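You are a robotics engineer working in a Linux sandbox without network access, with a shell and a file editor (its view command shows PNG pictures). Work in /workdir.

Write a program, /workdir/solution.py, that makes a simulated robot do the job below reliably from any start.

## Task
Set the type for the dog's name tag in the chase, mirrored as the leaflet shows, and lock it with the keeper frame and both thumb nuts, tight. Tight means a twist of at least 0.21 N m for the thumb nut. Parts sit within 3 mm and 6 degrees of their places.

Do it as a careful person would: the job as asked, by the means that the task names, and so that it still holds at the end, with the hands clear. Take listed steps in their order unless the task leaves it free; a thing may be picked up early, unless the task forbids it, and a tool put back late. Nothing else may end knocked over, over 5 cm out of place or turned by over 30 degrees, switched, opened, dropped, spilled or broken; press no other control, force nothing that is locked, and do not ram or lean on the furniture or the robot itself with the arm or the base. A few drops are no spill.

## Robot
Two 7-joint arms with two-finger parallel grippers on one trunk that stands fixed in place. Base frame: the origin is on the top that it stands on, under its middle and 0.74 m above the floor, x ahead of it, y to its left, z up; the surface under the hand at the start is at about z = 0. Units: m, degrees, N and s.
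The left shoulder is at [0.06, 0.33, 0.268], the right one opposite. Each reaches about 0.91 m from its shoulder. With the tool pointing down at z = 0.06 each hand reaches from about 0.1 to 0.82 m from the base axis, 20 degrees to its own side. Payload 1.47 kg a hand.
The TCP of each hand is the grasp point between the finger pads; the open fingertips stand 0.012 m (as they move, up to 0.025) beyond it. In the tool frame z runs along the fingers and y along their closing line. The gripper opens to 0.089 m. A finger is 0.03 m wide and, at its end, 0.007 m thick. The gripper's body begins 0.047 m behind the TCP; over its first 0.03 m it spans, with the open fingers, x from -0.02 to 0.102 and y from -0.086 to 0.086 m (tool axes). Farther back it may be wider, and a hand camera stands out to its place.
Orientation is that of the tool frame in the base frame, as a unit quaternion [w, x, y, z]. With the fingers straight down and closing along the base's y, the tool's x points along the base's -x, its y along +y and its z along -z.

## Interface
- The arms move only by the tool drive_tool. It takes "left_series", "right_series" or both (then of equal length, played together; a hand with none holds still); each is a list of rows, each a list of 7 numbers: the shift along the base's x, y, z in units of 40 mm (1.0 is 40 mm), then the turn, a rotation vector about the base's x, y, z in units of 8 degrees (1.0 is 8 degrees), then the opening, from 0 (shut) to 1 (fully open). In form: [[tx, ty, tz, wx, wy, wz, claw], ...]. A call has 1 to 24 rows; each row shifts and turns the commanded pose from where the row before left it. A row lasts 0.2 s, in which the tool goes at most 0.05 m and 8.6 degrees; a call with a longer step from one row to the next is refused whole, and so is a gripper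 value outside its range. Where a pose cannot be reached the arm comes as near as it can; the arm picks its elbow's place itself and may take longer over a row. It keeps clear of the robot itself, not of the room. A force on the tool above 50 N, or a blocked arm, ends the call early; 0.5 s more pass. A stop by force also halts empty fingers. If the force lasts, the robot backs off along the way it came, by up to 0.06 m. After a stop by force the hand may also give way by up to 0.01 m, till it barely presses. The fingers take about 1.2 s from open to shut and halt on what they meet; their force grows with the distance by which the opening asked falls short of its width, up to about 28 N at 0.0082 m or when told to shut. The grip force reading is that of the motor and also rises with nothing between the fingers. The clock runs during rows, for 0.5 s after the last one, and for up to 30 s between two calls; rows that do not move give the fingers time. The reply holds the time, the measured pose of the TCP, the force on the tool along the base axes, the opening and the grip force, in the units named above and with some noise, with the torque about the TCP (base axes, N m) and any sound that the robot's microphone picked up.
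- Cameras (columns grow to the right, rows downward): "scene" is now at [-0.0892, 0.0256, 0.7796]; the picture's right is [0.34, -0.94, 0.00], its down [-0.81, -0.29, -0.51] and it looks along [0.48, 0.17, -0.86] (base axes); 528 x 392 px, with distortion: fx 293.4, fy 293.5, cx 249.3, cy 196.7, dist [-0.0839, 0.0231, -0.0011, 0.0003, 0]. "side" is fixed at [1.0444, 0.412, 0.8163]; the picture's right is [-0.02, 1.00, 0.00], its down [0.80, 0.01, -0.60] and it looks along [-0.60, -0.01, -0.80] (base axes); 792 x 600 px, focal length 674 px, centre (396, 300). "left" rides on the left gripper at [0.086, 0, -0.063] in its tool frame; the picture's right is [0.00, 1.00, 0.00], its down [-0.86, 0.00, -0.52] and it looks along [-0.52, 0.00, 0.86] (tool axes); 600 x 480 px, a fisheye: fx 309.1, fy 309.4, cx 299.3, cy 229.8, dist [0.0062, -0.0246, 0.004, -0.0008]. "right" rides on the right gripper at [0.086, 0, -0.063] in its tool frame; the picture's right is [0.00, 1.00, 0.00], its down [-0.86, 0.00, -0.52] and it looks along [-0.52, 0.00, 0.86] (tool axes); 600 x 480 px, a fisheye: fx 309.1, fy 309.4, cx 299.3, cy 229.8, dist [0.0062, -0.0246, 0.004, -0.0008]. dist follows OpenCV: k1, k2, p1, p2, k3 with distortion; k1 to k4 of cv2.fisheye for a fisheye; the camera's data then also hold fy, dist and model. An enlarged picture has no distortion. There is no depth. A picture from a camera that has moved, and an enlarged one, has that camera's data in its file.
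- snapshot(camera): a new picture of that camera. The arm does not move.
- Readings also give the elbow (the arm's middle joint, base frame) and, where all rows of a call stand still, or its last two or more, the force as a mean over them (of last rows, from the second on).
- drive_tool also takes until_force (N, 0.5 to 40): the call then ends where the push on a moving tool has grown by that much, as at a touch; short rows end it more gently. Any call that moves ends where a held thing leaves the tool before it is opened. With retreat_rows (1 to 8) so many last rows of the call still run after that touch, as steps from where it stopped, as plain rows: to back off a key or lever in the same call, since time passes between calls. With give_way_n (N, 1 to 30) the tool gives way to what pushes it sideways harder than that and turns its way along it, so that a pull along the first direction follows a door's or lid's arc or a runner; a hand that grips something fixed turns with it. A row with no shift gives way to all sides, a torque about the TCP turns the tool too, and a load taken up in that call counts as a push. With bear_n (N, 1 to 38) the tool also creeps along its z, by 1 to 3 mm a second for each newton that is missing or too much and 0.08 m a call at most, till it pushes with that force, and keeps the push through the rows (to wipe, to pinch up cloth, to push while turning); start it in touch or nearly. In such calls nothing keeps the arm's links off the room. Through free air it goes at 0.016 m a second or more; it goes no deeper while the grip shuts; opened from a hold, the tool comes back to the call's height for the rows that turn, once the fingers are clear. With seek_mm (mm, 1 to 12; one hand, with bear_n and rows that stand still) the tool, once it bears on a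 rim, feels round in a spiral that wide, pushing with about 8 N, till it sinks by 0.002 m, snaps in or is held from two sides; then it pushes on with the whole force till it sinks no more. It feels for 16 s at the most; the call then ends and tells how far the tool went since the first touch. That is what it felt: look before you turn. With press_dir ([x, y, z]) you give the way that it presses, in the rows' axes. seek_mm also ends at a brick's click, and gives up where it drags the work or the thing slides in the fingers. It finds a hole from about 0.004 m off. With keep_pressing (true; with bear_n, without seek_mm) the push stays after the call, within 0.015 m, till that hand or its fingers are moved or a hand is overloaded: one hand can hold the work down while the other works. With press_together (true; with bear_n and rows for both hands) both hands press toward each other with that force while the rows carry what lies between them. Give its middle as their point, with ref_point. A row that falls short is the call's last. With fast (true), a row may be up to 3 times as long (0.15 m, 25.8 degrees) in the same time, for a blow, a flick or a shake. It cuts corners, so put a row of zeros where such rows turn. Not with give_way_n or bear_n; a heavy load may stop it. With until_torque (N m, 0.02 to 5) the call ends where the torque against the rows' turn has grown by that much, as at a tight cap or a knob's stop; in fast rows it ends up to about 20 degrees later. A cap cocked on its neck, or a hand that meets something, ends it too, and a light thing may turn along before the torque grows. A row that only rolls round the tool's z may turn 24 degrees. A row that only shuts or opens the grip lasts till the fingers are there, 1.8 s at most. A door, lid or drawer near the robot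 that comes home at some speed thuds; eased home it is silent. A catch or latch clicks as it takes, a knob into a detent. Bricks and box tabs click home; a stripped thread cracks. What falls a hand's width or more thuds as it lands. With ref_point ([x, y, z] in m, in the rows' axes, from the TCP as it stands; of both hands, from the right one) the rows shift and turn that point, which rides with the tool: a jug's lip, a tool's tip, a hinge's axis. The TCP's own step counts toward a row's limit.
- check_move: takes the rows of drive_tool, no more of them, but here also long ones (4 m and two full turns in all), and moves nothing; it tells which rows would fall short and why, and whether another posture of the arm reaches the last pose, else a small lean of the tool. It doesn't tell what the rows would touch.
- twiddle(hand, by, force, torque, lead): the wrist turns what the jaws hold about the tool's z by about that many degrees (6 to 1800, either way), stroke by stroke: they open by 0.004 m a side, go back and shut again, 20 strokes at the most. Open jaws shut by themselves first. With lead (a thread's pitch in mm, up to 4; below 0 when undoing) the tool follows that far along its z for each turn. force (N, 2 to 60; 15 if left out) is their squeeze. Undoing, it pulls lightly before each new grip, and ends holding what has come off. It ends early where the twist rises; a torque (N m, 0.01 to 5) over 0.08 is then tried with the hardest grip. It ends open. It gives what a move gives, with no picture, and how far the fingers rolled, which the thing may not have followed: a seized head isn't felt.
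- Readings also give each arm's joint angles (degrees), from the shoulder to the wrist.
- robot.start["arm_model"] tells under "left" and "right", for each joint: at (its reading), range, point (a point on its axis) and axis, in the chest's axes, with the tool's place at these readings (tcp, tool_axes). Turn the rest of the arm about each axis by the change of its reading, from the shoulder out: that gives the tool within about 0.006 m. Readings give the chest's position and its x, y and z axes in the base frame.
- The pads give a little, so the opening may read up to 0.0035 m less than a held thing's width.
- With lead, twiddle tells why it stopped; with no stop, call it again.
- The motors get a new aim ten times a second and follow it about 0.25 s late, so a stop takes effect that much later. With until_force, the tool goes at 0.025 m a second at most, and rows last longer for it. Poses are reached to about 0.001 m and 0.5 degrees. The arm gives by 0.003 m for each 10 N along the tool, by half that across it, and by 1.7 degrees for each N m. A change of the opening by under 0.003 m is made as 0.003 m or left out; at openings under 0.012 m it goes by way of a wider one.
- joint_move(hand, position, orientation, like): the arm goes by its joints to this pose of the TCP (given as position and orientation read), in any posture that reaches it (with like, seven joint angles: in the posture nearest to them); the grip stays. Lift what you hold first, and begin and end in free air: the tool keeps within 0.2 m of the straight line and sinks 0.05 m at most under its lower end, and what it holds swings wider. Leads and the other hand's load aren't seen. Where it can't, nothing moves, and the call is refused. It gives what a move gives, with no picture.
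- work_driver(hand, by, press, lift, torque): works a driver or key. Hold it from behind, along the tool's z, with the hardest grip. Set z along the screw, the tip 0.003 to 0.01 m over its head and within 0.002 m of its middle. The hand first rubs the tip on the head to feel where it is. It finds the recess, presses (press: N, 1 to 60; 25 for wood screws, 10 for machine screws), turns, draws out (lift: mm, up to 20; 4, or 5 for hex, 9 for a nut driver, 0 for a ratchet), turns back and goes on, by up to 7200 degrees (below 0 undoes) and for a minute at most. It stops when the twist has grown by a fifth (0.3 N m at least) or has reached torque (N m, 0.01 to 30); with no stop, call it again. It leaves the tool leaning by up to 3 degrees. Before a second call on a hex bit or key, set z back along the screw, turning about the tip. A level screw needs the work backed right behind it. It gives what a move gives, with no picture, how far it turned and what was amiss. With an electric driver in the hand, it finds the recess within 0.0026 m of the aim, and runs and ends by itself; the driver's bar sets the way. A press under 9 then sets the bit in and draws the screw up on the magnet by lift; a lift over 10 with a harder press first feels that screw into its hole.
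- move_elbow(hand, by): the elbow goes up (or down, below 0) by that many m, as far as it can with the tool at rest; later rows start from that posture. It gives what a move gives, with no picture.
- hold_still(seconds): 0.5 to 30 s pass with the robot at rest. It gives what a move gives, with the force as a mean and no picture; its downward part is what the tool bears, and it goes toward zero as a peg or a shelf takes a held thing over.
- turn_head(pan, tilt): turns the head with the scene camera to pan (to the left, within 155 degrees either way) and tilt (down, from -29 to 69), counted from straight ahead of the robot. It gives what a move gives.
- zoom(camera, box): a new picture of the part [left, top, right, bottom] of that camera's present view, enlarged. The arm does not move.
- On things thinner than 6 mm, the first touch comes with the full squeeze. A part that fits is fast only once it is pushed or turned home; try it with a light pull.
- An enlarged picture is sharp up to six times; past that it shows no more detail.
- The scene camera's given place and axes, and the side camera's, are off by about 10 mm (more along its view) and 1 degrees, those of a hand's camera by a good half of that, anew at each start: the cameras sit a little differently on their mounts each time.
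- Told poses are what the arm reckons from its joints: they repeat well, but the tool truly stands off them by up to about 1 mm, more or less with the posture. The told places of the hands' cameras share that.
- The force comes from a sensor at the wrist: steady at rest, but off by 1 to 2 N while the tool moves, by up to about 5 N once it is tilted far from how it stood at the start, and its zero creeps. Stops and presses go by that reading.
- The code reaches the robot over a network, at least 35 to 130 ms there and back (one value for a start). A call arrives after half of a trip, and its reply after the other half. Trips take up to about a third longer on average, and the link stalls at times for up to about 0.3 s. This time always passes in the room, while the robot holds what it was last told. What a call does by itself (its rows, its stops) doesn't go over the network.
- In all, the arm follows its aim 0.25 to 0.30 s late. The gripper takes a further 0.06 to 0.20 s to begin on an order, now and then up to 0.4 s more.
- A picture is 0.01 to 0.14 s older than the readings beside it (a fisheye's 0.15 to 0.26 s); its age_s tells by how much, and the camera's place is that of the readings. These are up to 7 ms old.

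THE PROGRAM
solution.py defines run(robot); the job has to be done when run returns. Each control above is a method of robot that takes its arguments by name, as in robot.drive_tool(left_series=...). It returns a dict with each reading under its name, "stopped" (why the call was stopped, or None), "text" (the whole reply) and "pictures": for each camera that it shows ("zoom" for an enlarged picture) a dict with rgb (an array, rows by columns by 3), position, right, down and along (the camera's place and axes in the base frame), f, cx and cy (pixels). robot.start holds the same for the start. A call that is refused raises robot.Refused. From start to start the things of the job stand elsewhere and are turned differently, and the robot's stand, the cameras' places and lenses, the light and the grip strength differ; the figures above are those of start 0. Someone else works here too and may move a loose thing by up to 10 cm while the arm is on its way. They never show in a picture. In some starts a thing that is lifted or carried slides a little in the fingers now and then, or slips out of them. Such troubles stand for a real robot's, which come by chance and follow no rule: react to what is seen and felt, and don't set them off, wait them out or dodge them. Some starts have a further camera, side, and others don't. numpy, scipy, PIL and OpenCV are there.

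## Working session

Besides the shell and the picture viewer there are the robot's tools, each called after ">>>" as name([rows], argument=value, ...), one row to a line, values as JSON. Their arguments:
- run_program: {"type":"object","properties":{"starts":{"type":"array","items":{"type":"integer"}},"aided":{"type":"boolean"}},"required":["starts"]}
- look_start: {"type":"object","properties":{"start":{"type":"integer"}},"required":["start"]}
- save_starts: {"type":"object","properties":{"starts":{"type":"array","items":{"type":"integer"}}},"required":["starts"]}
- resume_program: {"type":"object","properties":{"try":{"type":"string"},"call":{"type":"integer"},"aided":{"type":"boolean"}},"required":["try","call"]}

Start 0 reads:
time_s: 0.0
left_position: [0.4319, 0.4731, 0.26]
left_orientation: [-0.001, 0.0, 1.0, 0.0]
left_ft_force: [0.0, 0.0, 0.0]
left_torque: [0.0, 0.0, 0.0]
left_grip_width: 0.0888
left_grip_force: 0.0
left_joint angles: [-66.8, -20.0, 40.6, 126.6, 13.7, 69.4, 147.2]
left_elbow: [0.067, 0.2588, 0.557]
right_position: [0.4561, 0.079, 0.2683]
right_orientation: [0.0, 0.0, 1.0, 0.0]
right_ft_force: [0.0, 0.0, 0.0]
right_torque: [0.0, 0.0, 0.0]
right_grip_width: 0.0888
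right_grip_force: 0.0
right_joint angles: [42.3, 18.5, 4.4, 86.7, -1.4, 74.9, -133.2]
right_elbow: [0.1632, -0.2311, 0.5291]
chest position: [0.0001, 0.0, 0.2681]
chest axes: [[1.0, 0.0, 0.0], [0.0, 1.0, 0.0], [0.0, 0.0, 1.0]]
head pan, tilt: [19.8, 59.2]
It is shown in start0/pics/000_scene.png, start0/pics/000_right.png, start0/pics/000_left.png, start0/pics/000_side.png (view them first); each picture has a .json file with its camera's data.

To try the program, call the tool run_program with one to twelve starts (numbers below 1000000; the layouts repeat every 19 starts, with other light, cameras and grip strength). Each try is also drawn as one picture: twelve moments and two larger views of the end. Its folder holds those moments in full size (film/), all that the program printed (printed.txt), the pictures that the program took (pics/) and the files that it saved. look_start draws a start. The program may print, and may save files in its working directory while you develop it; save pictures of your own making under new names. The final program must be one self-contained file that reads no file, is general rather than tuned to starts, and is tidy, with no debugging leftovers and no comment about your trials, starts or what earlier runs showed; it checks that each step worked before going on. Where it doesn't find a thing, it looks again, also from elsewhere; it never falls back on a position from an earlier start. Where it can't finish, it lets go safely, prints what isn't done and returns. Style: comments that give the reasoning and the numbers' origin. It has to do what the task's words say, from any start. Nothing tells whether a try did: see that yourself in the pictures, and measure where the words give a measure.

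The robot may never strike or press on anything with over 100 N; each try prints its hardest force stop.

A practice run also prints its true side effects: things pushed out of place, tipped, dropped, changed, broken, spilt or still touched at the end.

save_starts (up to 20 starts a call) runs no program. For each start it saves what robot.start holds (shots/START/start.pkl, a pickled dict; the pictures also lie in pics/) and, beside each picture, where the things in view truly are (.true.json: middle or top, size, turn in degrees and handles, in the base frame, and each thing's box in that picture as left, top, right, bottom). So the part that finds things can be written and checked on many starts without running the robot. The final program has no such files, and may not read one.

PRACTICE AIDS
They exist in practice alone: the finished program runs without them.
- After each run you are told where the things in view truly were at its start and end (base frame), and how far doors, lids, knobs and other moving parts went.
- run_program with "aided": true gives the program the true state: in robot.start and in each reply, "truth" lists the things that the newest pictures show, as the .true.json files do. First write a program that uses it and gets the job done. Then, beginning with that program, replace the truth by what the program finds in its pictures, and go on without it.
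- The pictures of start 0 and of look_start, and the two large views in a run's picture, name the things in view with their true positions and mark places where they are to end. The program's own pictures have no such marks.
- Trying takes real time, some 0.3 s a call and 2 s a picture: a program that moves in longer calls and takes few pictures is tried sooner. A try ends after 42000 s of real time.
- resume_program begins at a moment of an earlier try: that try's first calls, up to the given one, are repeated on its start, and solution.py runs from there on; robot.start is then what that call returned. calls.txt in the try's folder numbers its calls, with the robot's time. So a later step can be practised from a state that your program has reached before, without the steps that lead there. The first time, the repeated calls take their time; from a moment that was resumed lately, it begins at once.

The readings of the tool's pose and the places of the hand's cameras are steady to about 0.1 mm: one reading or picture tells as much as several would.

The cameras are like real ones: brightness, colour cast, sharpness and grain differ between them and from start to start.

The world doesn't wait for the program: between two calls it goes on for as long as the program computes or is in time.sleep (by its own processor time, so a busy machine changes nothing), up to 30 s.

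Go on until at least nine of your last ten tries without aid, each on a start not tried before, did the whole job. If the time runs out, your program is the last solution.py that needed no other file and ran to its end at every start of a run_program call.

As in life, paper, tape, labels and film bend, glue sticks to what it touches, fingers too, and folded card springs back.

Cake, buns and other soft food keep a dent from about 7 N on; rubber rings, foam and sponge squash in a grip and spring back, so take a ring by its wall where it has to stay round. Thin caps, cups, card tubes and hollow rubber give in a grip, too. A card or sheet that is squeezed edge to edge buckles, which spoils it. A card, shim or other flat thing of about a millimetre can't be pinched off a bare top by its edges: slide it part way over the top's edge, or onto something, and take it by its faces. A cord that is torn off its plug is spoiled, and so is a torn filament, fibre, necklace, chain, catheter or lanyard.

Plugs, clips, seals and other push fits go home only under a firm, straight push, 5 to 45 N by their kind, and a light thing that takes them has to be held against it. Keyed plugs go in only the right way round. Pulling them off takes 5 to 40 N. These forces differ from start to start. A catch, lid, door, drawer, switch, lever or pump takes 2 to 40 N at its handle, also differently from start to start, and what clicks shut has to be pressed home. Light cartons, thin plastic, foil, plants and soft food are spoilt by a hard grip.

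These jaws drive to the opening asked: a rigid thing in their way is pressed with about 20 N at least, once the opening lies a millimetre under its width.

```bash
cd /workdir; ls -laR . | head -50; for f in start0/pics/*.json; do echo $f; cat $f; echo; done; nproc; free -g; python3 -c "import cv2,scipy,numpy;print(cv2.__version__,scipy.__version__,numpy.__version__)"
```

```text
.:
total 16
drwxr-xr-x  4 agent agent 4096 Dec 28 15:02 .
drwxr-xr-x 22 root  root  4096 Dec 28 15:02 ..
drwxr-xr-x  2 agent agent 4096 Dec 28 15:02 pics
drwxr-xr-x  3 agent agent 4096 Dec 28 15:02 start0

./pics:
total 8
drwxr-xr-x 2 agent agent 4096 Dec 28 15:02 .
drwxr-xr-x 4 agent agent 4096 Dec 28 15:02 ..

./start0:
total 12
drwxr-xr-x 3 agent agent 4096 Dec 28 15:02 .
drwxr-xr-x 4 agent agent 4096 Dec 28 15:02 ..
drwxr-xr-x 2 agent agent 4096 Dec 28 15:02 pics

./start0/pics:
total 1724
drwxr-xr-x 2 agent agent   4096 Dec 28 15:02 .
drwxr-xr-x 3 agent agent   4096 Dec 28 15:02 ..
-rw-r--r-- 1 agent agent    273 Jan  1  1970 000_left.json
-rw-r--r-- 1 agent agent 345693 Jan  1  1970 000_left.png
-rw-r--r-- 1 agent agent    272 Jan  1  1970 000_right.json
-rw-r--r-- 1 agent agent 393041 Jan  1  1970 000_right.png
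-rw-r--r-- 1 agent agent    277 Jan  1  1970 000_scene.json
-rw-r--r-- 1 agent agent 311477 Jan  1  1970 000_scene.png
-rw-r--r-- 1 agent agent    195 Jan  1  1970 000_side.json
-rw-r--r-- 1 agent agent 681133 Jan  1  1970 000_side.png
start0/pics/000_left.json
{"position": [0.3465, 0.4733, 0.3233], "right": [-0.0006, 1.0, -0.0005], "down": [0.8557, 0.0008, 0.5175], "along": [0.5175, -0.0002, -0.8557], "f": 309.1, "cx": 299.3, "cy": 229.8, "fy": 309.4, "dist": [0.0062, -0.0246, 0.004, -0.0008], "model": "fisheye", "age_s": 0.176}
start0/pics/000_right.json
{"position": [0.3698, 0.0789, 0.3307], "right": [-0.0004, 1.0, -0.0002], "down": [0.8551, 0.0004, 0.5186], "along": [0.5186, 0.0001, -0.8551], "f": 309.1, "cx": 299.3, "cy": 229.8, "fy": 309.4, "dist": [0.0062, -0.0246, 0.004, -0.0008], "model": "fisheye", "age_s": 0.187}
start0/pics/000_scene.json
{"position": [-0.0892, 0.0256, 0.7796], "right": [0.3389, -0.9408, 0.0], "down": [-0.8078, -0.291, -0.5126], "along": [0.4822, 0.1737, -0.8586], "f": 293.4, "cx": 249.3, "cy": 196.7, "fy": 293.5, "dist": [-0.0839, 0.0231, -0.0011, 0.0003, 0], "model": "radial", "age_s": 0.035}
start0/pics/000_side.json
{"position": [1.0444, 0.412, 0.8163], "right": [-0.0151, 0.9999, 0.0], "down": [0.7961, 0.012, -0.605], "along": [-0.6049, -0.0091, -0.7962], "f": 673.5, "cx": 396.0, "cy": 300.0, "age_s": 0.056}
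2
               total        used        free      shared  buff/cache   available
Mem:               3           0           3           0           0           3
Swap:              0           0           0
4.12.0 1.16.1 2.3.5
```

View /workdir/start0/pics/000_scene.png

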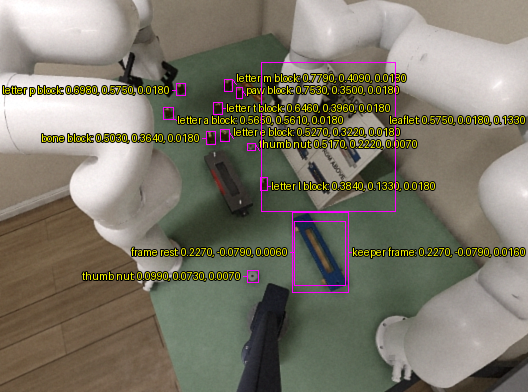

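View /workdir/start0/pics/000_right.png

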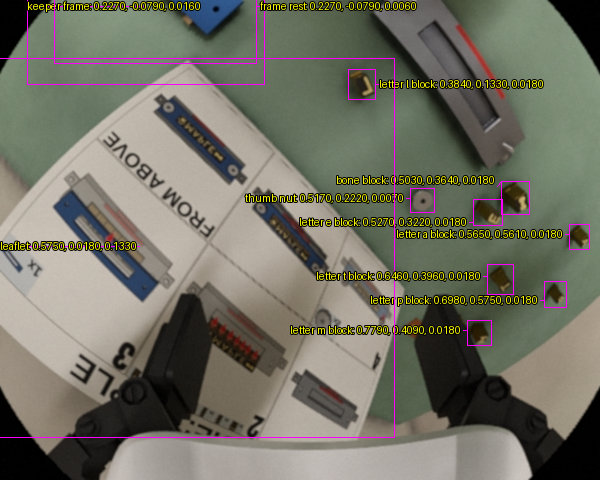

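View /workdir/start0/pics/000_left.png

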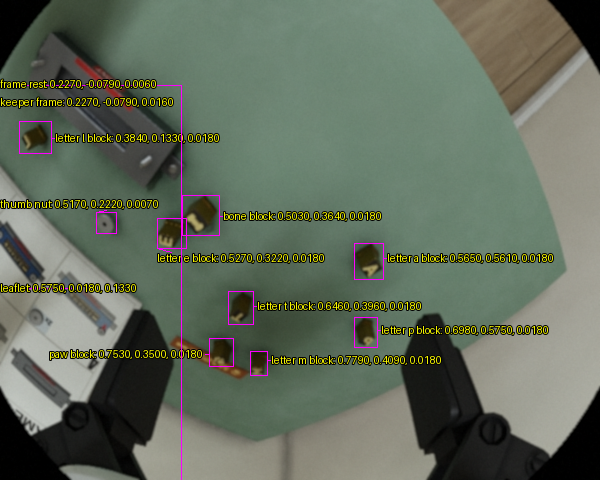

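View /workdir/start0/pics/000_side.png

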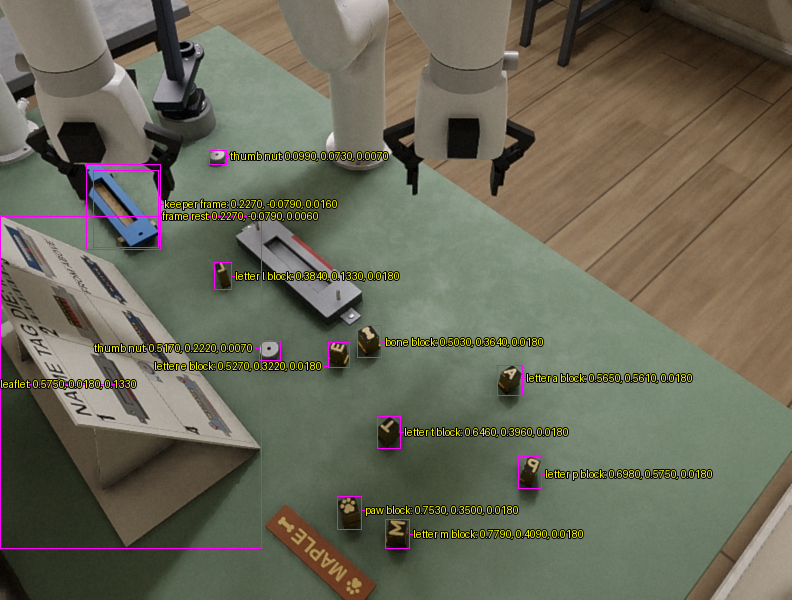

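>>> save_starts(starts=[0,1,2,3,4,5,6,7,8,9,10,11,12,13,14,15,16,17,18])

```text
shots/0: start.pkl, pics/000_scene.true.json, pics/000_right.true.json, pics/000_left.true.json, pics/000_side.true.json
shots/1: start.pkl, pics/000_scene.true.json, pics/000_right.true.json, pics/000_left.true.json, pics/000_side.true.json
shots/2: start.pkl, pics/000_scene.true.json, pics/000_right.true.json, pics/000_left.true.json, pics/000_side.true.json
shots/3: start.pkl, pics/000_scene.true.json, pics/000_right.true.json, pics/000_left.true.json, pics/000_side.true.json
shots/4: start.pkl, pics/000_scene.true.json, pics/000_right.true.json, pics/000_left.true.json, pics/000_side.true.json
shots/5: start.pkl, pics/000_scene.true.json, pics/000_right.true.json, pics/000_left.true.json, pics/000_side.true.json
shots/6: start.pkl, pics/000_scene.true.json, pics/000_right.true.json, pics/000_left.true.json, pics/000_side.true.json
shots/7: start.pkl, pics/000_scene.true.json, pics/000_right.true.json, pics/000_left.true.json, pics/000_side.true.json
shots/8: start.pkl, pics/000_scene.true.json, pics/000_right.true.json, pics/000_left.true.json, pics/000_side.true.json
shots/9: start.pkl, pics/000_scene.true.json, pics/000_right.true.json, pics/000_left.true.json, pics/000_side.true.json
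shots/10: start.pkl, pics/000_scene.true.json, pics/000_right.true.json, pics/000_left.true.json, pics/000_side.true.json
shots/11: start.pkl, pics/000_scene.true.json, pics/000_right.true.json, pics/000_left.true.json, pics/000_side.true.json
shots/12: start.pkl, pics/000_scene.true.json, pics/000_right.true.json, pics/000_left.true.json, pics/000_side.true.json
shots/13: start.pkl, pics/000_scene.true.json, pics/000_right.true.json, pics/000_left.true.json, pics/000_side.true.json
shots/14: start.pkl, pics/000_scene.true.json, pics/000_right.true.json, pics/000_left.true.json, pics/000_side.true.json
shots/15: start.pkl, pics/000_scene.true.json, pics/000_right.true.json, pics/000_left.true.json, pics/000_side.true.json
shots/16: start.pkl, pics/000_scene.true.json, pics/000_right.true.json, pics/000_left.true.json, pics/000_side.true.json
shots/17: start.pkl, pics/000_scene.true.json, pics/000_right.true.json, pics/000_left.true.json, pics/000_side.true.json
shots/18: start.pkl, pics/000_scene.true.json, pics/000_right.true.json, pics/000_left.true.json, pics/000_side.true.json
```

```bash
cd /workdir; ls -la . shots shots/0 shots/0/* | head -80
```

```text
-rw-r--r--  1 agent agent 3779947 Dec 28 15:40 shots/0/start.pkl

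.:
total 20
drwxr-xr-x  5 agent agent 4096 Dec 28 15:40 .
drwxr-xr-x 22 root  root  4096 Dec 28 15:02 ..
drwxr-xr-x  2 agent agent 4096 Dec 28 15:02 pics
drwxr-xr-x 21 agent agent 4096 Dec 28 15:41 shots
drwxr-xr-x  3 agent agent 4096 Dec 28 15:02 start0

shots:
total 84
drwxr-xr-x 21 agent agent 4096 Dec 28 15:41 .
drwxr-xr-x  5 agent agent 4096 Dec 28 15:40 ..
drwxr-xr-x  3 agent agent 4096 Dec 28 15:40 0
drwxr-xr-x  3 agent agent 4096 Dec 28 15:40 1
drwxr-xr-x  3 agent agent 4096 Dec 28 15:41 10
drwxr-xr-x  3 agent agent 4096 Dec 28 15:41 11
drwxr-xr-x  3 agent agent 4096 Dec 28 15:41 12
drwxr-xr-x  3 agent agent 4096 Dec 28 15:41 13
drwxr-xr-x  3 agent agent 4096 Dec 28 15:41 14
drwxr-xr-x  3 agent agent 4096 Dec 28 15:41 15
drwxr-xr-x  3 agent agent 4096 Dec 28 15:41 16
drwxr-xr-x  3 agent agent 4096 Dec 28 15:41 17
drwxr-xr-x  3 agent agent 4096 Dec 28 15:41 18
drwxr-xr-x  3 agent agent 4096 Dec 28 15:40 2
drwxr-xr-x  3 agent agent 4096 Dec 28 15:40 3
drwxr-xr-x  3 agent agent 4096 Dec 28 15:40 4
drwxr-xr-x  3 agent agent 4096 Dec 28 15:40 5
drwxr-xr-x  3 agent agent 4096 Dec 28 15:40 6
drwxr-xr-x  3 agent agent 4096 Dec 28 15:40 7
drwxr-xr-x  3 agent agent 4096 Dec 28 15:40 8
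drwxr-xr-x  3 agent agent 4096 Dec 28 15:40 9

shots/0:
total 3704
drwxr-xr-x  3 agent agent    4096 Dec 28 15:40 .
drwxr-xr-x 21 agent agent    4096 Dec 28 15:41 ..
drwxr-xr-x  2 agent agent    4096 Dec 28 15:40 pics
-rw-r--r--  1 agent agent 3779947 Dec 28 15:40 start.pkl

shots/0/pics:
total 1732
drwxr-xr-x 2 agent agent   4096 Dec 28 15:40 .
drwxr-xr-x 3 agent agent   4096 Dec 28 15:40 ..
-rw-r--r-- 1 agent agent    273 Jan  1  1970 000_left.json
-rw-r--r-- 1 agent agent 336667 Jan  1  1970 000_left.png
-rw-r--r-- 1 agent agent   2218 Jan  1  1970 000_left.true.json
-rw-r--r-- 1 agent agent    272 Jan  1  1970 000_right.json
-rw-r--r-- 1 agent agent 386120 Jan  1  1970 000_right.png
-rw-r--r-- 1 agent agent   2193 Jan  1  1970 000_right.true.json
-rw-r--r-- 1 agent agent    277 Jan  1  1970 000_scene.json
-rw-r--r-- 1 agent agent 307712 Jan  1  1970 000_scene.png
-rw-r--r-- 1 agent agent   2249 Jan  1  1970 000_scene.true.json
-rw-r--r-- 1 agent agent    195 Jan  1  1970 000_side.json
-rw-r--r-- 1 agent agent 689786 Jan  1  1970 000_side.png
-rw-r--r-- 1 agent agent   2252 Jan  1  1970 000_side.true.json
```

```bash
cd /workdir; cat shots/0/pics/000_side.true.json; echo; python3 -c "
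import pickle
d=pickle.load(open('shots/0/start.pkl','rb'))
for k,v in d.items():
    if k=='pictures':
        for c,p in v.items(): print(c,{a:(b if a!='rgb' else b.shape) for a,b in p.items()})
    else: print(k,':',v)
"
```

```text
{"time_s": 0.0, "things": [{"name": "paw block", "centre": [0.753, 0.35, 0.018], "size": [0.022, 0.026, 0.036], "yaw": 110.0, "tilt": 0, "foot_top_z": [0.0, 0.036], "box": [337, 496, 361, 529]}, {"name": "letter m block", "centre": [0.779, 0.409, 0.018], "size": [0.021, 0.026, 0.036], "yaw": 174.0, "tilt": 0, "foot_top_z": [0.0, 0.036], "box": [385, 519, 409, 548]}, {"name": "letter a block", "centre": [0.565, 0.561, 0.018], "size": [0.019, 0.026, 0.036], "yaw": 38.0, "tilt": 0, "foot_top_z": [0.0, 0.036], "box": [497, 365, 522, 395]}, {"name": "letter p block", "centre": [0.698, 0.575, 0.018], "size": [0.017, 0.026, 0.036], "yaw": 64.0, "tilt": 0, "foot_top_z": [0.0, 0.036], "box": [518, 456, 541, 488]}, {"name": "letter l block", "centre": [0.384, 0.133, 0.018], "size": [0.014, 0.026, 0.036], "yaw": 118.0, "tilt": 0, "foot_top_z": [0.0, 0.036], "box": [214, 262, 231, 289]}, {"name": "letter e block", "centre": [0.527, 0.322, 0.018], "size": [0.016, 0.026, 0.036], "yaw": -17.0, "tilt": 0, "foot_top_z": [0.0, 0.036], "box": [328, 342, 349, 367]}, {"name": "bone block", "centre": [0.503, 0.364, 0.018], "size": [0.025, 0.026, 0.036], "yaw": 32.0, "tilt": 0, "foot_top_z": [0.0, 0.036], "box": [357, 325, 381, 357]}, {"name": "keeper frame", "centre": [0.227, -0.079, 0.016], "size": [0.227, 0.05, 0.008], "yaw": -139.0, "tilt": 0, "foot_top_z": [0.012, 0.02], "box": [86, 164, 160, 249]}, {"name": "thumb nut", "centre": [0.517, 0.222, 0.007], "size": [0.028, 0.028, 0.014], "yaw": 59.0, "tilt": 0, "foot_top_z": [0.0, 0.014], "box": [259, 341, 280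, 360]}, {"name": "thumb nut", "centre": [0.099, 0.073, 0.007], "size": [0.028, 0.028, 0.014], "yaw": 13.0, "tilt": 0, "foot_top_z": [0.0, 0.014], "box": [209, 150, 226, 164]}, {"name": "leaflet", "centre": [0.575, 0.018, 0.133], "size": [0.42, 0.193, 0.265], "yaw": -138.0, "tilt": 0, "foot_top_z": [0.0, 0.265], "box": [0, 216, 261, 548]}, {"name": "letter t block", "centre": [0.646, 0.396, 0.018], "size": [0.018, 0.026, 0.036], "yaw": -133.0, "tilt": 0, "foot_top_z": [0.0, 0.036], "box": [377, 416, 400, 448]}, {"name": "frame rest", "centre": [0.227, -0.079, 0.006], "size": [0.176, 0.064, 0.012], "yaw": -139.0, "tilt": 0, "foot_top_z": [0.0, 0.012], "box": [93, 170, 158, 247]}]}
stopped : None
text : time_s: 0.0
left_position: [0.4319, 0.4731, 0.26]
left_orientation: [-0.001, 0.0, 1.0, 0.0]
left_ft_force: [0.0, 0.0, 0.0]
left_torque: [0.0, 0.0, 0.0]
left_grip_width: 0.0888
left_grip_force: 0.0
left_joint angles: [-66.8, -20.0, 40.6, 126.6, 13.7, 69.4, 147.2]
left_elbow: [0.067, 0.2588, 0.557]
right_position: [0.4561, 0.079, 0.2683]
right_orientation: [0.0, 0.0, 1.0, 0.0]
right_ft_force: [0.0, 0.0, 0.0]
right_torque: [0.0, 0.0, 0.0]
right_grip_width: 0.0888
right_grip_force: 0.0
right_joint angles: [42.3, 18.5, 4.4, 86.7, -1.4, 74.9, -133.2]
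right_elbow: [0.1632, -0.2311, 0.5291]
chest position: [0.0001, 0.0, 0.2681]
chest axes: [[1.0, 0.0, 0.0], [0.0, 1.0, 0.0], [0.0, 0.0, 1.0]]
head pan, tilt: [19.8, 59.2]
time_s : 0.0
left_position : [0.4319, 0.4731, 0.26]
left_orientation : [-0.001, 0.0, 1.0, 0.0]
left_ft_force : [0.0, 0.0, 0.0]
left_torque : [0.0, 0.0, 0.0]
left_grip_width : 0.0888
left_grip_force : 0.0
left_joint angles : [-66.8, -20.0, 40.6, 126.6, 13.7, 69.4, 147.2]
left_elbow : [0.067, 0.2588, 0.557]
right_position : [0.4561, 0.079, 0.2683]
right_orientation : [0.0, 0.0, 1.0, 0.0]
right_ft_force : [0.0, 0.0, 0.0]
right_torque : [0.0, 0.0, 0.0]
right_grip_width : 0.0888
right_grip_force : 0.0
right_joint angles : [42.3, 18.5, 4.4, 86.7, -1.4, 74.9, -133.2]
right_elbow : [0.1632, -0.2311, 0.5291]
chest position : [0.0001, 0.0, 0.2681]
chest axes : [[1.0, 0.0, 0.0], [0.0, 1.0, 0.0], [0.0, 0.0, 1.0]]
head pan, tilt : [19.8, 59.2]
scene {'position': array([-0.0892,  0.0256,  0.7796]), 'right': array([ 0.3389, -0.9408,  0.    ]), 'down': array([-0.8078, -0.291 , -0.5126]), 'along': array([ 0.4822,  0.1737, -0.8586]), 'f': 293.4, 'cx': 249.3, 'cy': 196.7, 'fy': 293.5, 'dist': array([-0.0839,  0.0231, -0.0011,  0.0003,  0.    ]), 'model': 'radial', 'age_s': 0.035, 'rgb': (392, 528, 3)}
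right {'position': array([0.3698, 0.0789, 0.3307]), 'right': array([-4.e-04,  1.e+00, -2.e-04]), 'down': array([8.551e-01, 4.000e-04, 5.186e-01]), 'along': array([ 5.186e-01,  1.000e-04, -8.551e-01]), 'f': 309.1, 'cx': 299.3, 'cy': 229.8, 'fy': 309.4, 'dist': array([ 0.0062, -0.0246,  0.004 , -0.0008]), 'model': 'fisheye', 'age_s': 0.187, 'rgb': (480, 600, 3)}
left {'position': array([0.3465, 0.4733, 0.3233]), 'right': array([-6.e-04,  1.e+00, -5.e-04]), 'down': array([8.557e-01, 8.000e-04, 5.175e-01]), 'along': array([ 5.175e-01, -2.000e-04, -8.557e-01]), 'f': 309.1, 'cx': 299.3, 'cy': 229.8, 'fy': 309.4, 'dist': array([ 0.0062, -0.0246,  0.004 , -0.0008]), 'model': 'fisheye', 'age_s': 0.176, 'rgb': (480, 600, 3)}
side {'position': array([1.0444, 0.412 , 0.8163]), 'right': array([-0.0151,  0.9999,  0.    ]), 'down': array([ 0.7961,  0.012 , -0.605 ]), 'along': array([-0.6049, -0.0091, -0.7962]), 'f': 673.5, 'cx': 396.0, 'cy': 300.0, 'age_s': 0.056, 'rgb': (600, 792, 3)}
arm_model : {'left': {'at': [-66.83, -19.98, 40.63, 126.6, 13.72, 69.43, 147.16], 'range': [[-175.0, 175.0], [-116.0, 118.0], [-175.0, 175.0], [-3.0, 181.0], [-175.0, 175.0], [-95.0, 178.0], [-175.0, 175.0]], 'point': [[0.06, 0.33, 0.0], [0.06, 0.33, 0.0], [0.0206, 0.238, 0.2754], [0.0668, 0.2589, 0.289], [0.3683, 0.4318, 0.2389], [0.3683, 0.4318, 0.2389], [0.432, 0.4731, 0.1418]], 'axis': [[0.0, 0.0, -1.0], [-0.9193, 0.3935, 0.0], [0.1345, 0.3142, -0.9398], [-0.4569, 0.8612, 0.2225], [-0.7861, -0.508, 0.3521], [-0.5426, 0.84, 0.0005], [0.0009, -0.0001, 1.0]], 'slides': [False, False, False, False, False, False, False], 'tcp': [0.4319, 0.4731, -0.008], 'tool_axes': [[-1.0, -0.0004, 0.0009], [-0.0004, 1.0, 0.0001], [-0.0009, 0.0001, -1.0]]}, 'right': {'at': [42.29, 18.46, 4.41, 86.68, -1.44, 74.88, -133.16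], 'range': [[-175.0, 175.0], [-116.0, 118.0], [-175.0, 175.0], [-3.0, 181.0], [-175.0, 175.0], [-95.0, 178.0], [-175.0, 175.0]], 'point': [[0.06, -0.33, 0.0], [0.06, -0.33, 0.0], [0.1286, -0.2676, 0.278], [0.1627, -0.2312, 0.2614], [0.4041, 0.0234, 0.247], [0.4041, 0.0234, 0.247], [0.4561, 0.0789, 0.1501]], 'axis': [[0.0, 0.0, 1.0], [-0.6729, 0.7397, 0.0], [0.2343, 0.2131, 0.9485], [-0.7248, 0.6885, 0.0243], [0.6604, 0.7044, -0.2603], [-0.7295, 0.684, 0.0001], [0.0003, 0.0004, -1.0]], 'slides': [False, False, False, False, False, False, False], 'tcp': [0.4561, 0.079, 0.0003], 'tool_axes': [[-1.0, 0.0, -0.0003], [0.0, 1.0, 0.0004], [0.0003, 0.0004, -1.0]]}}
```

View /workdir/shots/0/pics/000_side.png

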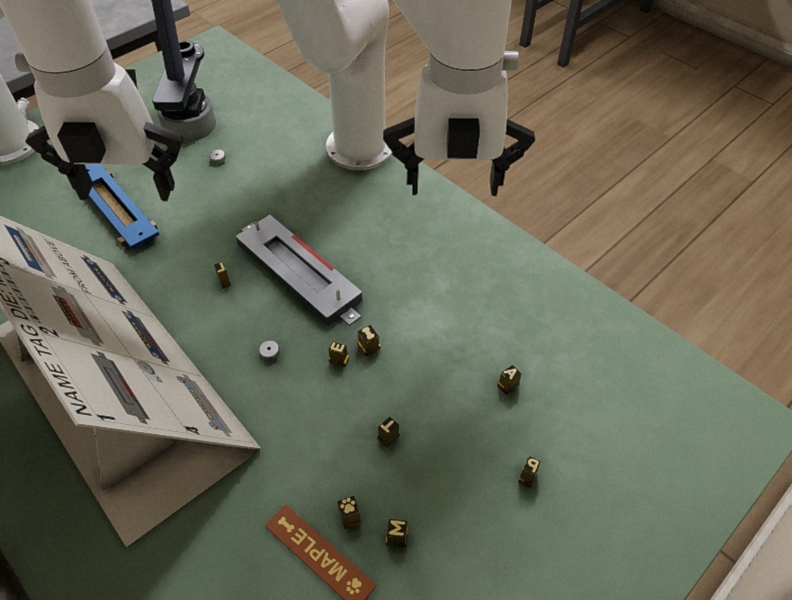

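```bash
cd /workdir; mkdir -p dev; cat > dev/sum.py <<'E'
import pickle,json,glob,numpy as np,cv2
for s in range(19):
    d=pickle.load(open(f'shots/{s}/start.pkl','rb'))
    T={}
    for f in glob.glob(f'shots/{s}/pics/*.true.json'):
        for t in json.load(open(f))['things']:
            T[(t['name'],tuple(t['centre']))]=t
    print('==',s,list(d['pictures']),d['left_position'],d['right_position'],d['head pan, tilt'],d['chest position'],d['arm_model']['left']['point'][0],d['arm_model']['right']['point'][0], d['pictures']['scene']['position'])
    print('   '+'; '.join(f"{k[0].replace(' block','').replace('letter ','')} {k[1][0]:.2f},{k[1][1]:.2f},{t['foot_top_z'][0]} y{t['yaw']:.0f} s{t['size'][0]}" for k,t in sorted(T.items())))
E
python3 dev/sum.py
python3 - <<'E'
import pickle,numpy as np,cv2
for n,r in enumerate([range(1,10),range(10,19)]):
    ims=[pickle.load(open(f'/workdir/shots/{s}/start.pkl','rb'))['pictures']['scene']['rgb'] for s in r]
    print([i.shape for i in ims])
    ims=[cv2.resize(i,(528,392)) for i in ims]
    m=np.vstack([np.hstack(ims[i*3:i*3+3]) for i in range(3)])
    cv2.imwrite(f'/workdir/dev/m{n}.png',m[...,::-1])
E
```

```text
== 0 ['scene', 'right', 'left', 'side'] [0.4319, 0.4731, 0.26] [0.4561, 0.079, 0.2683] [19.8, 59.2] [0.0001, 0.0, 0.2681] [0.06, 0.33, 0.0] [0.06, -0.33, 0.0] [-0.0892  0.0256  0.7796]
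   bone 0.50,0.36,0.0 y32 s0.025; frame rest 0.23,-0.08,0.0 y-139 s0.176; keeper frame 0.23,-0.08,0.012 y-139 s0.227; leaflet 0.57,0.02,0.0 y-138 s0.42; a 0.56,0.56,0.0 y38 s0.019; e 0.53,0.32,0.0 y-17 s0.016; l 0.38,0.13,0.0 y118 s0.014; m 0.78,0.41,0.0 y174 s0.021; p 0.70,0.57,0.0 y64 s0.017; t 0.65,0.40,0.0 y-133 s0.018; paw 0.75,0.35,0.0 y110 s0.022; thumb nut 0.10,0.07,0.0 y13 s0.028; thumb nut 0.52,0.22,0.0 y59 s0.028
== 1 ['scene', 'right', 'left', 'side'] [0.4608, -0.0469, 0.2311] [0.4063, -0.4869, 0.3291] [-12.1, 67.3] [0.0001, -0.0001, 0.268] [0.06, 0.33, 0.0] [0.06, -0.33, 0.0] [-0.0977 -0.0134  0.7698]
   bone 0.16,-0.26,0.0 y29 s0.025; frame rest 0.53,-0.35,0.0 y-37 s0.176; keeper frame 0.53,-0.35,0.012 y-37 s0.227; leaflet 0.53,-0.02,0.0 y-43 s0.42; a 0.19,0.03,0.0 y-21 s0.019; e -0.00,0.09,0.0 y-114 s0.016; l 0.10,-0.21,0.0 y-108 s0.014; m 0.05,-0.07,0.0 y-105 s0.021; p -0.07,0.07,0.0 y97 s0.017; t 0.10,0.08,0.0 y-43 s0.018; paw 0.34,-0.07,0.0 y-165 s0.022; thumb nut 0.32,-0.13,0.0 y-177 s0.028; thumb nut 0.43,-0.19,0.0 y126 s0.028
== 2 ['scene', 'right', 'left', 'side'] [0.3855, 0.3983, 0.2832] [0.4547, 0.0848, 0.2744] [11.0, 62.8] [-0.0, -0.0, 0.2682] [0.06, 0.33, 0.0] [0.06, -0.33, 0.0] [-0.0896  0.0137  0.7723]
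   bone 0.29,0.08,0.0 y5 s0.025; frame rest 0.15,-0.04,0.0 y-126 s0.176; keeper frame 0.15,-0.04,0.012 y-126 s0.227; leaflet 0.59,-0.01,0.0 y-124 s0.42; a 0.52,0.55,0.0 y103 s0.019; e 0.27,0.40,0.0 y-133 s0.016; l 0.60,0.28,0.0 y-110 s0.014; m 0.47,0.38,0.0 y20 s0.021; p 0.36,0.15,0.0 y59 s0.017; t 0.65,0.40,0.0 y-133 s0.018; paw 0.61,0.45,0.0 y44 s0.022; thumb nut 0.17,0.29,0.0 y58 s0.028; thumb nut 0.42,0.20,0.0 y115 s0.028
== 3 ['scene', 'right', 'left', 'side'] [0.4032, 0.3755, 0.3375] [0.4628, 0.0103, 0.3081] [13.0, 60.2] [0.0001, -0.0002, 0.268] [0.06, 0.33, 0.0] [0.06, -0.33, 0.0] [-0.088   0.0166  0.7782]
   bone 0.56,0.33,0.0 y9 s0.025; frame rest 0.29,0.07,0.0 y-147 s0.176; keeper frame 0.29,0.07,0.012 y-147 s0.227; leaflet 0.63,0.02,0.0 y-136 s0.42; a 0.35,0.35,0.0 y-105 s0.019; e 0.49,0.45,0.0 y141 s0.016; l 0.74,0.35,0.0 y35 s0.014; m 0.51,0.53,0.0 y106 s0.021; p 0.43,0.19,0.0 y139 s0.017; t 0.65,0.40,0.0 y-133 s0.018; paw 0.45,0.10,0.0 y-123 s0.022; thumb nut 0.07,-0.05,0.0 y-141 s0.028; thumb nut 0.33,-0.09,0.0 y101 s0.028
== 4 ['scene', 'right', 'left', 'side'] [0.3717, 0.1231, 0.3585] [0.5494, -0.3305, 0.2158] [-3.7, 56.0] [0.0001, 0.0001, 0.2679] [0.06, 0.33, 0.0] [0.06, -0.33, 0.0] [-0.0807 -0.0052  0.7838]
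   bone 0.33,0.00,0.0 y98 s0.025; keeper frame 0.81,-0.01,0.012 y-34 s0.227; leaflet 0.62,0.22,0.0 y-1 s0.42; leather name tag 0.16,0.19,0.0 y6 s0.15; a 0.32,0.06,0.0 y-34 s0.019; e 0.42,-0.16,0.0 y-50 s0.016; l 0.43,0.02,0.0 y-108 s0.014; m 0.21,-0.16,0.0 y60 s0.021; p 0.37,0.04,0.0 y-141 s0.017; t 0.21,0.03,0.0 y2 s0.018; paw 0.26,-0.00,0.0 y0 s0.022; thumb nut 0.49,0.04,0.0 y-136 s0.028; thumb nut 0.73,-0.19,0.0 y-145 s0.028
== 5 ['scene', 'right', 'left', 'side'] [0.4625, 0.017, 0.3264] [0.4298, -0.4753, 0.3091] [-12.0, 64.2] [-0.0, 0.0, 0.2679] [0.06, 0.33, 0.0] [0.06, -0.33, 0.0] [-0.0933 -0.0142  0.7732]
   bone 0.02,0.14,0.0 y49 s0.025; frame rest 0.52,-0.40,0.0 y-37 s0.176; keeper frame 0.52,-0.40,0.012 y-37 s0.227; leaflet 0.52,0.00,0.0 y-28 s0.42; a 0.15,-0.00,0.0 y133 s0.019; e 0.08,-0.23,0.0 y-45 s0.016; l 0.18,-0.23,0.0 y146 s0.014; m 0.28,-0.13,0.0 y57 s0.021; p 0.14,0.18,0.0 y168 s0.017; paw 0.27,0.14,0.0 y-173 s0.022; thumb nut 0.29,-0.35,0.0 y-172 s0.028; thumb nut 0.41,-0.20,0.0 y116 s0.028
== 6 ['scene', 'right', 'left', 'side'] [0.3844, 0.0753, 0.3512] [0.4019, -0.2282, 0.2652] [4.1, 68.2] [-0.0003, -0.0001, 0.268] [0.06, 0.33, 0.0] [0.06, -0.33, 0.0] [-0.0978  0.0045  0.7687]
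   bone 0.12,0.20,0.0 y55 s0.025; frame rest 0.63,-0.38,0.0 y-62 s0.176; keeper frame 0.63,-0.38,0.012 y-62 s0.227; leaflet 0.59,-0.01,0.0 y-33 s0.42; leather name tag 0.25,0.23,0.0 y-39 s0.15; a 0.36,-0.11,0.0 y-57 s0.019; e 0.17,0.00,0.0 y145 s0.016; l 0.25,0.03,0.0 y-64 s0.014; m 0.15,-0.13,0.0 y-171 s0.021; p -0.03,0.11,0.0 y100 s0.017; t 0.17,0.08,0.0 y-43 s0.018; paw 0.23,0.14,0.0 y-105 s0.022; thumb nut 0.42,-0.19,0.0 y179 s0.028; thumb nut 0.45,-0.32,0.0 y-131 s0.028
== 7 ['scene', 'right', 'left', 'side'] [0.4253, 0.5031, 0.3412] [0.3888, 0.0484, 0.3086] [12.1, 61.6] [-0.0001, -0.0001, 0.268] [0.06, 0.33, 0.0] [0.06, -0.33, 0.0] [-0.0895  0.0151  0.7765]
   bone 0.47,0.50,0.0 y42 s0.025; frame rest 0.17,-0.02,0.0 y-145 s0.176; keeper frame 0.17,-0.02,0.012 y-145 s0.227; leaflet 0.59,-0.03,0.0 y-133 s0.42; a 0.58,0.56,0.0 y157 s0.019; e 0.48,0.24,0.0 y137 s0.016; l 0.51,0.38,0.0 y-139 s0.014; m 0.69,0.42,0.0 y173 s0.021; p 0.54,0.30,0.0 y-107 s0.017; t 0.65,0.40,0.0 y-133 s0.018; paw 0.58,0.39,0.0 y86 s0.022; thumb nut 0.27,-0.10,0.0 y-119 s0.028; thumb nut 0.51,0.11,0.0 y25 s0.028
== 8 ['scene', 'right', 'left', 'side'] [0.4621, -0.0207, 0.2571] [0.4086, -0.4668, 0.2813] [-23.2, 62.6] [-0.0001, 0.0001, 0.268] [0.06, 0.33, 0.0] [0.06, -0.33, 0.0] [-0.0952 -0.0277  0.7752]
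   bone 0.29,-0.30,0.0 y176 s0.025; frame rest 0.66,-0.28,0.0 y-49 s0.176; keeper frame 0.66,-0.28,0.012 y-49 s0.227; leaflet 0.60,0.02,0.0 y-48 s0.42; leather name tag 0.25,0.23,0.0 y-39 s0.15; a 0.38,-0.01,0.0 y-33 s0.019; e 0.13,-0.06,0.0 y-10 s0.016; l 0.41,-0.13,0.0 y19 s0.014; m 0.47,-0.32,0.0 y-125 s0.021; p 0.29,0.08,0.0 y27 s0.017; t 0.17,0.08,0.0 y-43 s0.018; paw 0.06,-0.10,0.0 y136 s0.022; thumb nut 0.43,-0.05,0.0 y46 s0.028; thumb nut 0.44,-0.46,0.0 y62 s0.028
== 9 ['scene', 'right', 'left', 'side'] [0.4254, 0.458, 0.3581] [0.4593, 0.0568, 0.2705] [10.9, 61.1] [-0.0001, -0.0, 0.2681] [0.06, 0.33, 0.0] [0.06, -0.33, 0.0] [-0.0886  0.0138  0.7771]
   bone 0.57,0.34,0.0 y-143 s0.025; frame rest 0.19,0.01,0.0 y-140 s0.176; keeper frame 0.19,0.01,0.012 y-140 s0.227; leaflet 0.55,-0.01,0.0 y-145 s0.42; a 0.54,0.51,0.0 y-33 s0.019; e 0.55,0.22,0.0 y128 s0.016; l 0.49,0.18,0.0 y-44 s0.014; m 0.45,0.14,0.0 y-85 s0.021; p 0.79,0.48,0.0 y-40 s0.017; t 0.65,0.40,0.0 y-133 s0.018; paw 0.68,0.34,0.0 y118 s0.022; thumb nut 0.13,0.14,0.0 y171 s0.028; thumb nut 0.37,0.11,0.0 y131 s0.028
== 10 ['scene', 'right', 'left', 'side'] [0.5259, 0.0671, 0.3574] [0.4996, -0.366, 0.2599] [-2.6, 63.0] [0.0, -0.0, 0.268] [0.06, 0.33, 0.0] [0.06, -0.33, 0.0] [-0.09   -0.0032  0.7747]
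   bone 0.11,0.04,0.0 y53 s0.025; frame rest 0.55,-0.36,0.0 y-32 s0.176; keeper frame 0.55,-0.36,0.012 y-32 s0.227; leaflet 0.56,0.06,0.0 y-47 s0.42; a 0.39,-0.08,0.0 y162 s0.019; e 0.16,0.02,0.0 y180 s0.016; l 0.34,0.05,0.0 y132 s0.014; m 0.07,0.14,0.0 y-34 s0.021; p 0.52,-0.21,0.0 y-34 s0.017; paw 0.28,-0.06,0.0 y119 s0.022; thumb nut 0.37,-0.13,0.0 y-56 s0.028; thumb nut 0.45,-0.14,0.0 y118 s0.028
== 11 ['scene', 'right', 'left', 'side'] [0.3895, 0.0394, 0.3077] [0.2769, -0.6668, 0.288] [-16.0, 60.5] [-0.0001, -0.0001, 0.2681] [0.06, 0.33, 0.0] [0.06, -0.33, 0.0] [-0.0892 -0.0204  0.7779]
   bone 0.26,-0.02,0.0 y-66 s0.025; keeper frame 0.61,-0.33,0.012 y-42 s0.227; leaflet 0.51,0.03,0.0 y-40 s0.42; leather name tag 0.25,0.23,0.0 y-39 s0.15; a 0.17,0.14,0.0 y-110 s0.019; e 0.12,-0.11,0.0 y55 s0.016; l 0.11,0.03,0.0 y174 s0.014; m 0.20,-0.04,0.0 y-130 s0.021; p 0.34,-0.04,0.0 y-152 s0.017; t 0.17,0.08,0.0 y-43 s0.018; paw 0.23,0.08,0.0 y-102 s0.022; thumb nut 0.40,-0.16,0.0 y-80 s0.028; thumb nut 0.56,-0.44,0.0 y5 s0.028
== 12 ['scene', 'right', 'left', 'side'] [0.3898, 0.0353, 0.29] [0.4806, -0.4379, 0.3157] [-10.4, 60.5] [-0.0001, 0.0001, 0.2679] [0.06, 0.33, 0.0] [0.06, -0.33, 0.0] [-0.0877 -0.0133  0.7778]
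   bone 0.20,-0.18,0.0 y-129 s0.025; frame rest 0.65,-0.35,0.0 y-12 s0.176; keeper frame 0.65,-0.35,0.012 y-12 s0.227; leaflet 0.57,0.01,0.0 y-48 s0.42; leather name tag 0.25,0.23,0.0 y-39 s0.15; a 0.23,-0.07,0.0 y151 s0.019; e 0.13,-0.03,0.0 y-149 s0.016; l 0.27,0.03,0.0 y-98 s0.014; m 0.40,-0.11,0.0 y49 s0.021; p 0.25,-0.23,0.0 y-115 s0.017; t 0.17,0.08,0.0 y-43 s0.018; paw 0.31,-0.08,0.0 y128 s0.022; thumb nut 0.45,-0.23,0.0 y42 s0.028; thumb nut 0.45,-0.35,0.0 y-32 s0.028
== 13 ['scene', 'right', 'left', 'side'] [0.3859, 0.0672, 0.3178] [0.3742, -0.2725, 0.3301] [-16.4, 61.2] [-0.0, -0.0002, 0.2681] [0.06, 0.33, 0.0] [0.06, -0.33, 0.0] [-0.0904 -0.0206  0.7769]
   bone 0.20,-0.02,0.0 y71 s0.025; frame rest 0.65,-0.29,0.0 y-39 s0.176; keeper frame 0.65,-0.29,0.012 y-39 s0.227; leaflet 0.57,0.05,0.0 y-48 s0.42; leather name tag 0.25,0.23,0.0 y-39 s0.15; a 0.31,0.09,0.0 y-161 s0.019; e 0.34,-0.05,0.0 y172 s0.016; l 0.19,0.12,0.0 y94 s0.014; m 0.13,0.13,0.0 y21 s0.021; p 0.30,-0.08,0.0 y-89 s0.017; t 0.17,0.08,0.0 y-43 s0.018; paw 0.38,-0.14,0.0 y-155 s0.022; thumb nut 0.49,-0.14,0.0 y-55 s0.028; thumb nut 0.60,-0.48,0.0 y-156 s0.028
== 14 ['scene', 'right', 'left', 'side'] [0.4212, 0.192, 0.2843] [0.4005, -0.2318, 0.273] [-16.6, 57.5] [0.0001, 0.0001, 0.268] [0.06, 0.33, 0.0] [0.06, -0.33, 0.0] [-0.0857 -0.0221  0.7817]
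   bone 0.49,0.13,0.0 y3 s0.025; keeper frame 0.82,0.03,0.012 y6 s0.227; leaflet 0.76,0.25,0.0 y-8 s0.42; leather name tag 0.26,0.19,0.0 y6 s0.15; a 0.34,-0.15,0.0 y176 s0.019; e 0.41,-0.08,0.0 y-167 s0.016; l 0.52,-0.12,0.0 y-11 s0.014; m 0.29,-0.21,0.0 y-44 s0.021; p 0.46,0.01,0.0 y-25 s0.017; t 0.31,0.03,0.0 y2 s0.018; paw 0.63,0.01,0.0 y146 s0.022; thumb nut 0.55,0.02,0.0 y-156 s0.028; thumb nut 0.89,-0.19,0.0 y109 s0.028
== 15 ['scene', 'right', 'left', 'side'] [0.3902, 0.03, 0.2945] [0.393, -0.2452, 0.3154] [-2.7, 62.8] [-0.0, -0.0001, 0.268] [0.06, 0.33, 0.0] [0.06, -0.33, 0.0] [-0.0898 -0.0033  0.775 ]
   bone 0.15,0.15,0.0 y22 s0.025; frame rest 0.53,-0.27,0.0 y-65 s0.176; keeper frame 0.53,-0.27,0.012 y-65 s0.227; leaflet 0.58,0.01,0.0 y-49 s0.42; leather name tag 0.25,0.23,0.0 y-39 s0.15; a 0.12,0.08,0.0 y26 s0.019; e 0.02,-0.10,0.0 y123 s0.016; l 0.26,0.15,0.0 y-47 s0.014; m 0.22,-0.09,0.0 y151 s0.021; p 0.20,-0.19,0.0 y-68 s0.017; t 0.17,0.08,0.0 y-43 s0.018; paw 0.11,-0.18,0.0 y-173 s0.022; thumb nut 0.28,-0.30,0.0 y44 s0.028; thumb nut 0.75,-0.27,0.0 y113 s0.028
== 16 ['scene', 'right', 'left', 'side'] [0.389, 0.0472, 0.3211] [0.489, -0.4163, 0.2759] [-9.4, 65.7] [0.0001, -0.0, 0.2679] [0.06, 0.33, 0.0] [0.06, -0.33, 0.0] [-0.0949 -0.0108  0.7715]
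   bone 0.12,0.03,0.0 y-150 s0.025; frame rest 0.56,-0.33,0.0 y-53 s0.176; keeper frame 0.56,-0.33,0.012 y-53 s0.227; leaflet 0.49,0.05,0.0 y-39 s0.42; leather name tag 0.18,0.23,0.0 y-39 s0.15; a 0.23,-0.06,0.0 y70 s0.019; e 0.01,-0.17,0.0 y108 s0.016; l 0.30,-0.14,0.0 y33 s0.014; m 0.19,0.02,0.0 y21 s0.021; p -0.03,0.11,0.0 y-116 s0.017; t 0.10,0.08,0.0 y-43 s0.018; paw 0.33,-0.08,0.0 y-127 s0.022; thumb nut 0.40,-0.23,0.0 y-164 s0.028; thumb nut 0.43,-0.14,0.0 y-132 s0.028
== 17 ['scene', 'right', 'left', 'side'] [0.4623, -0.0183, 0.3564] [0.3152, -0.4278, 0.2725] [-1.0, 63.2] [0.0, -0.0001, 0.268] [0.06, 0.33, 0.0] [0.06, -0.33, 0.0] [-0.0904 -0.0011  0.7744]
   bone 0.15,0.03,0.0 y-91 s0.025; frame rest 0.61,-0.40,0.0 y-57 s0.176; keeper frame 0.61,-0.40,0.012 y-57 s0.227; leaflet 0.52,0.02,0.0 y-38 s0.42; a 0.13,-0.12,0.0 y-49 s0.019; e 0.15,0.14,0.0 y74 s0.016; l 0.18,-0.02,0.0 y1 s0.014; m 0.40,-0.34,0.0 y-167 s0.021; p 0.28,-0.08,0.0 y86 s0.017; paw 0.22,-0.17,0.0 y34 s0.022; thumb nut 0.28,-0.28,0.0 y62 s0.028; thumb nut 0.49,-0.29,0.0 y-134 s0.028
== 18 ['scene', 'right', 'left', 'side'] [0.4621, -0.024, 0.3293] [0.3596, -0.46, 0.3251] [-19.8, 63.2] [0.0, -0.0001, 0.2682] [0.06, 0.33, 0.0] [0.06, -0.33, 0.0] [-0.0944 -0.0235  0.7744]
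   bone 0.45,-0.20,0.0 y167 s0.025; frame rest 0.63,-0.35,0.0 y-46 s0.176; keeper frame 0.63,-0.35,0.012 y-46 s0.227; leaflet 0.53,0.04,0.0 y-58 s0.42; a 0.20,-0.04,0.0 y107 s0.019; e 0.33,-0.08,0.0 y-121 s0.016; l 0.27,-0.06,0.0 y116 s0.014; m 0.31,-0.01,0.0 y133 s0.021; p 0.10,0.04,0.0 y179 s0.017; t 0.17,0.08,0.0 y-43 s0.018; paw 0.39,-0.06,0.0 y118 s0.022; thumb nut 0.41,-0.44,0.0 y-51 s0.028; thumb nut 0.49,-0.32,0.0 y-1 s0.028
[(392, 528, 3), (392, 528, 3), (392, 528, 3), (392, 528, 3), (392, 528, 3), (392, 528, 3), (392, 528, 3), (392, 528, 3), (392, 528, 3)]
[(392, 528, 3), (392, 528, 3), (392, 528, 3), (392, 528, 3), (392, 528, 3), (392, 528, 3), (392, 528, 3), (392, 528, 3), (392, 528, 3)]
```

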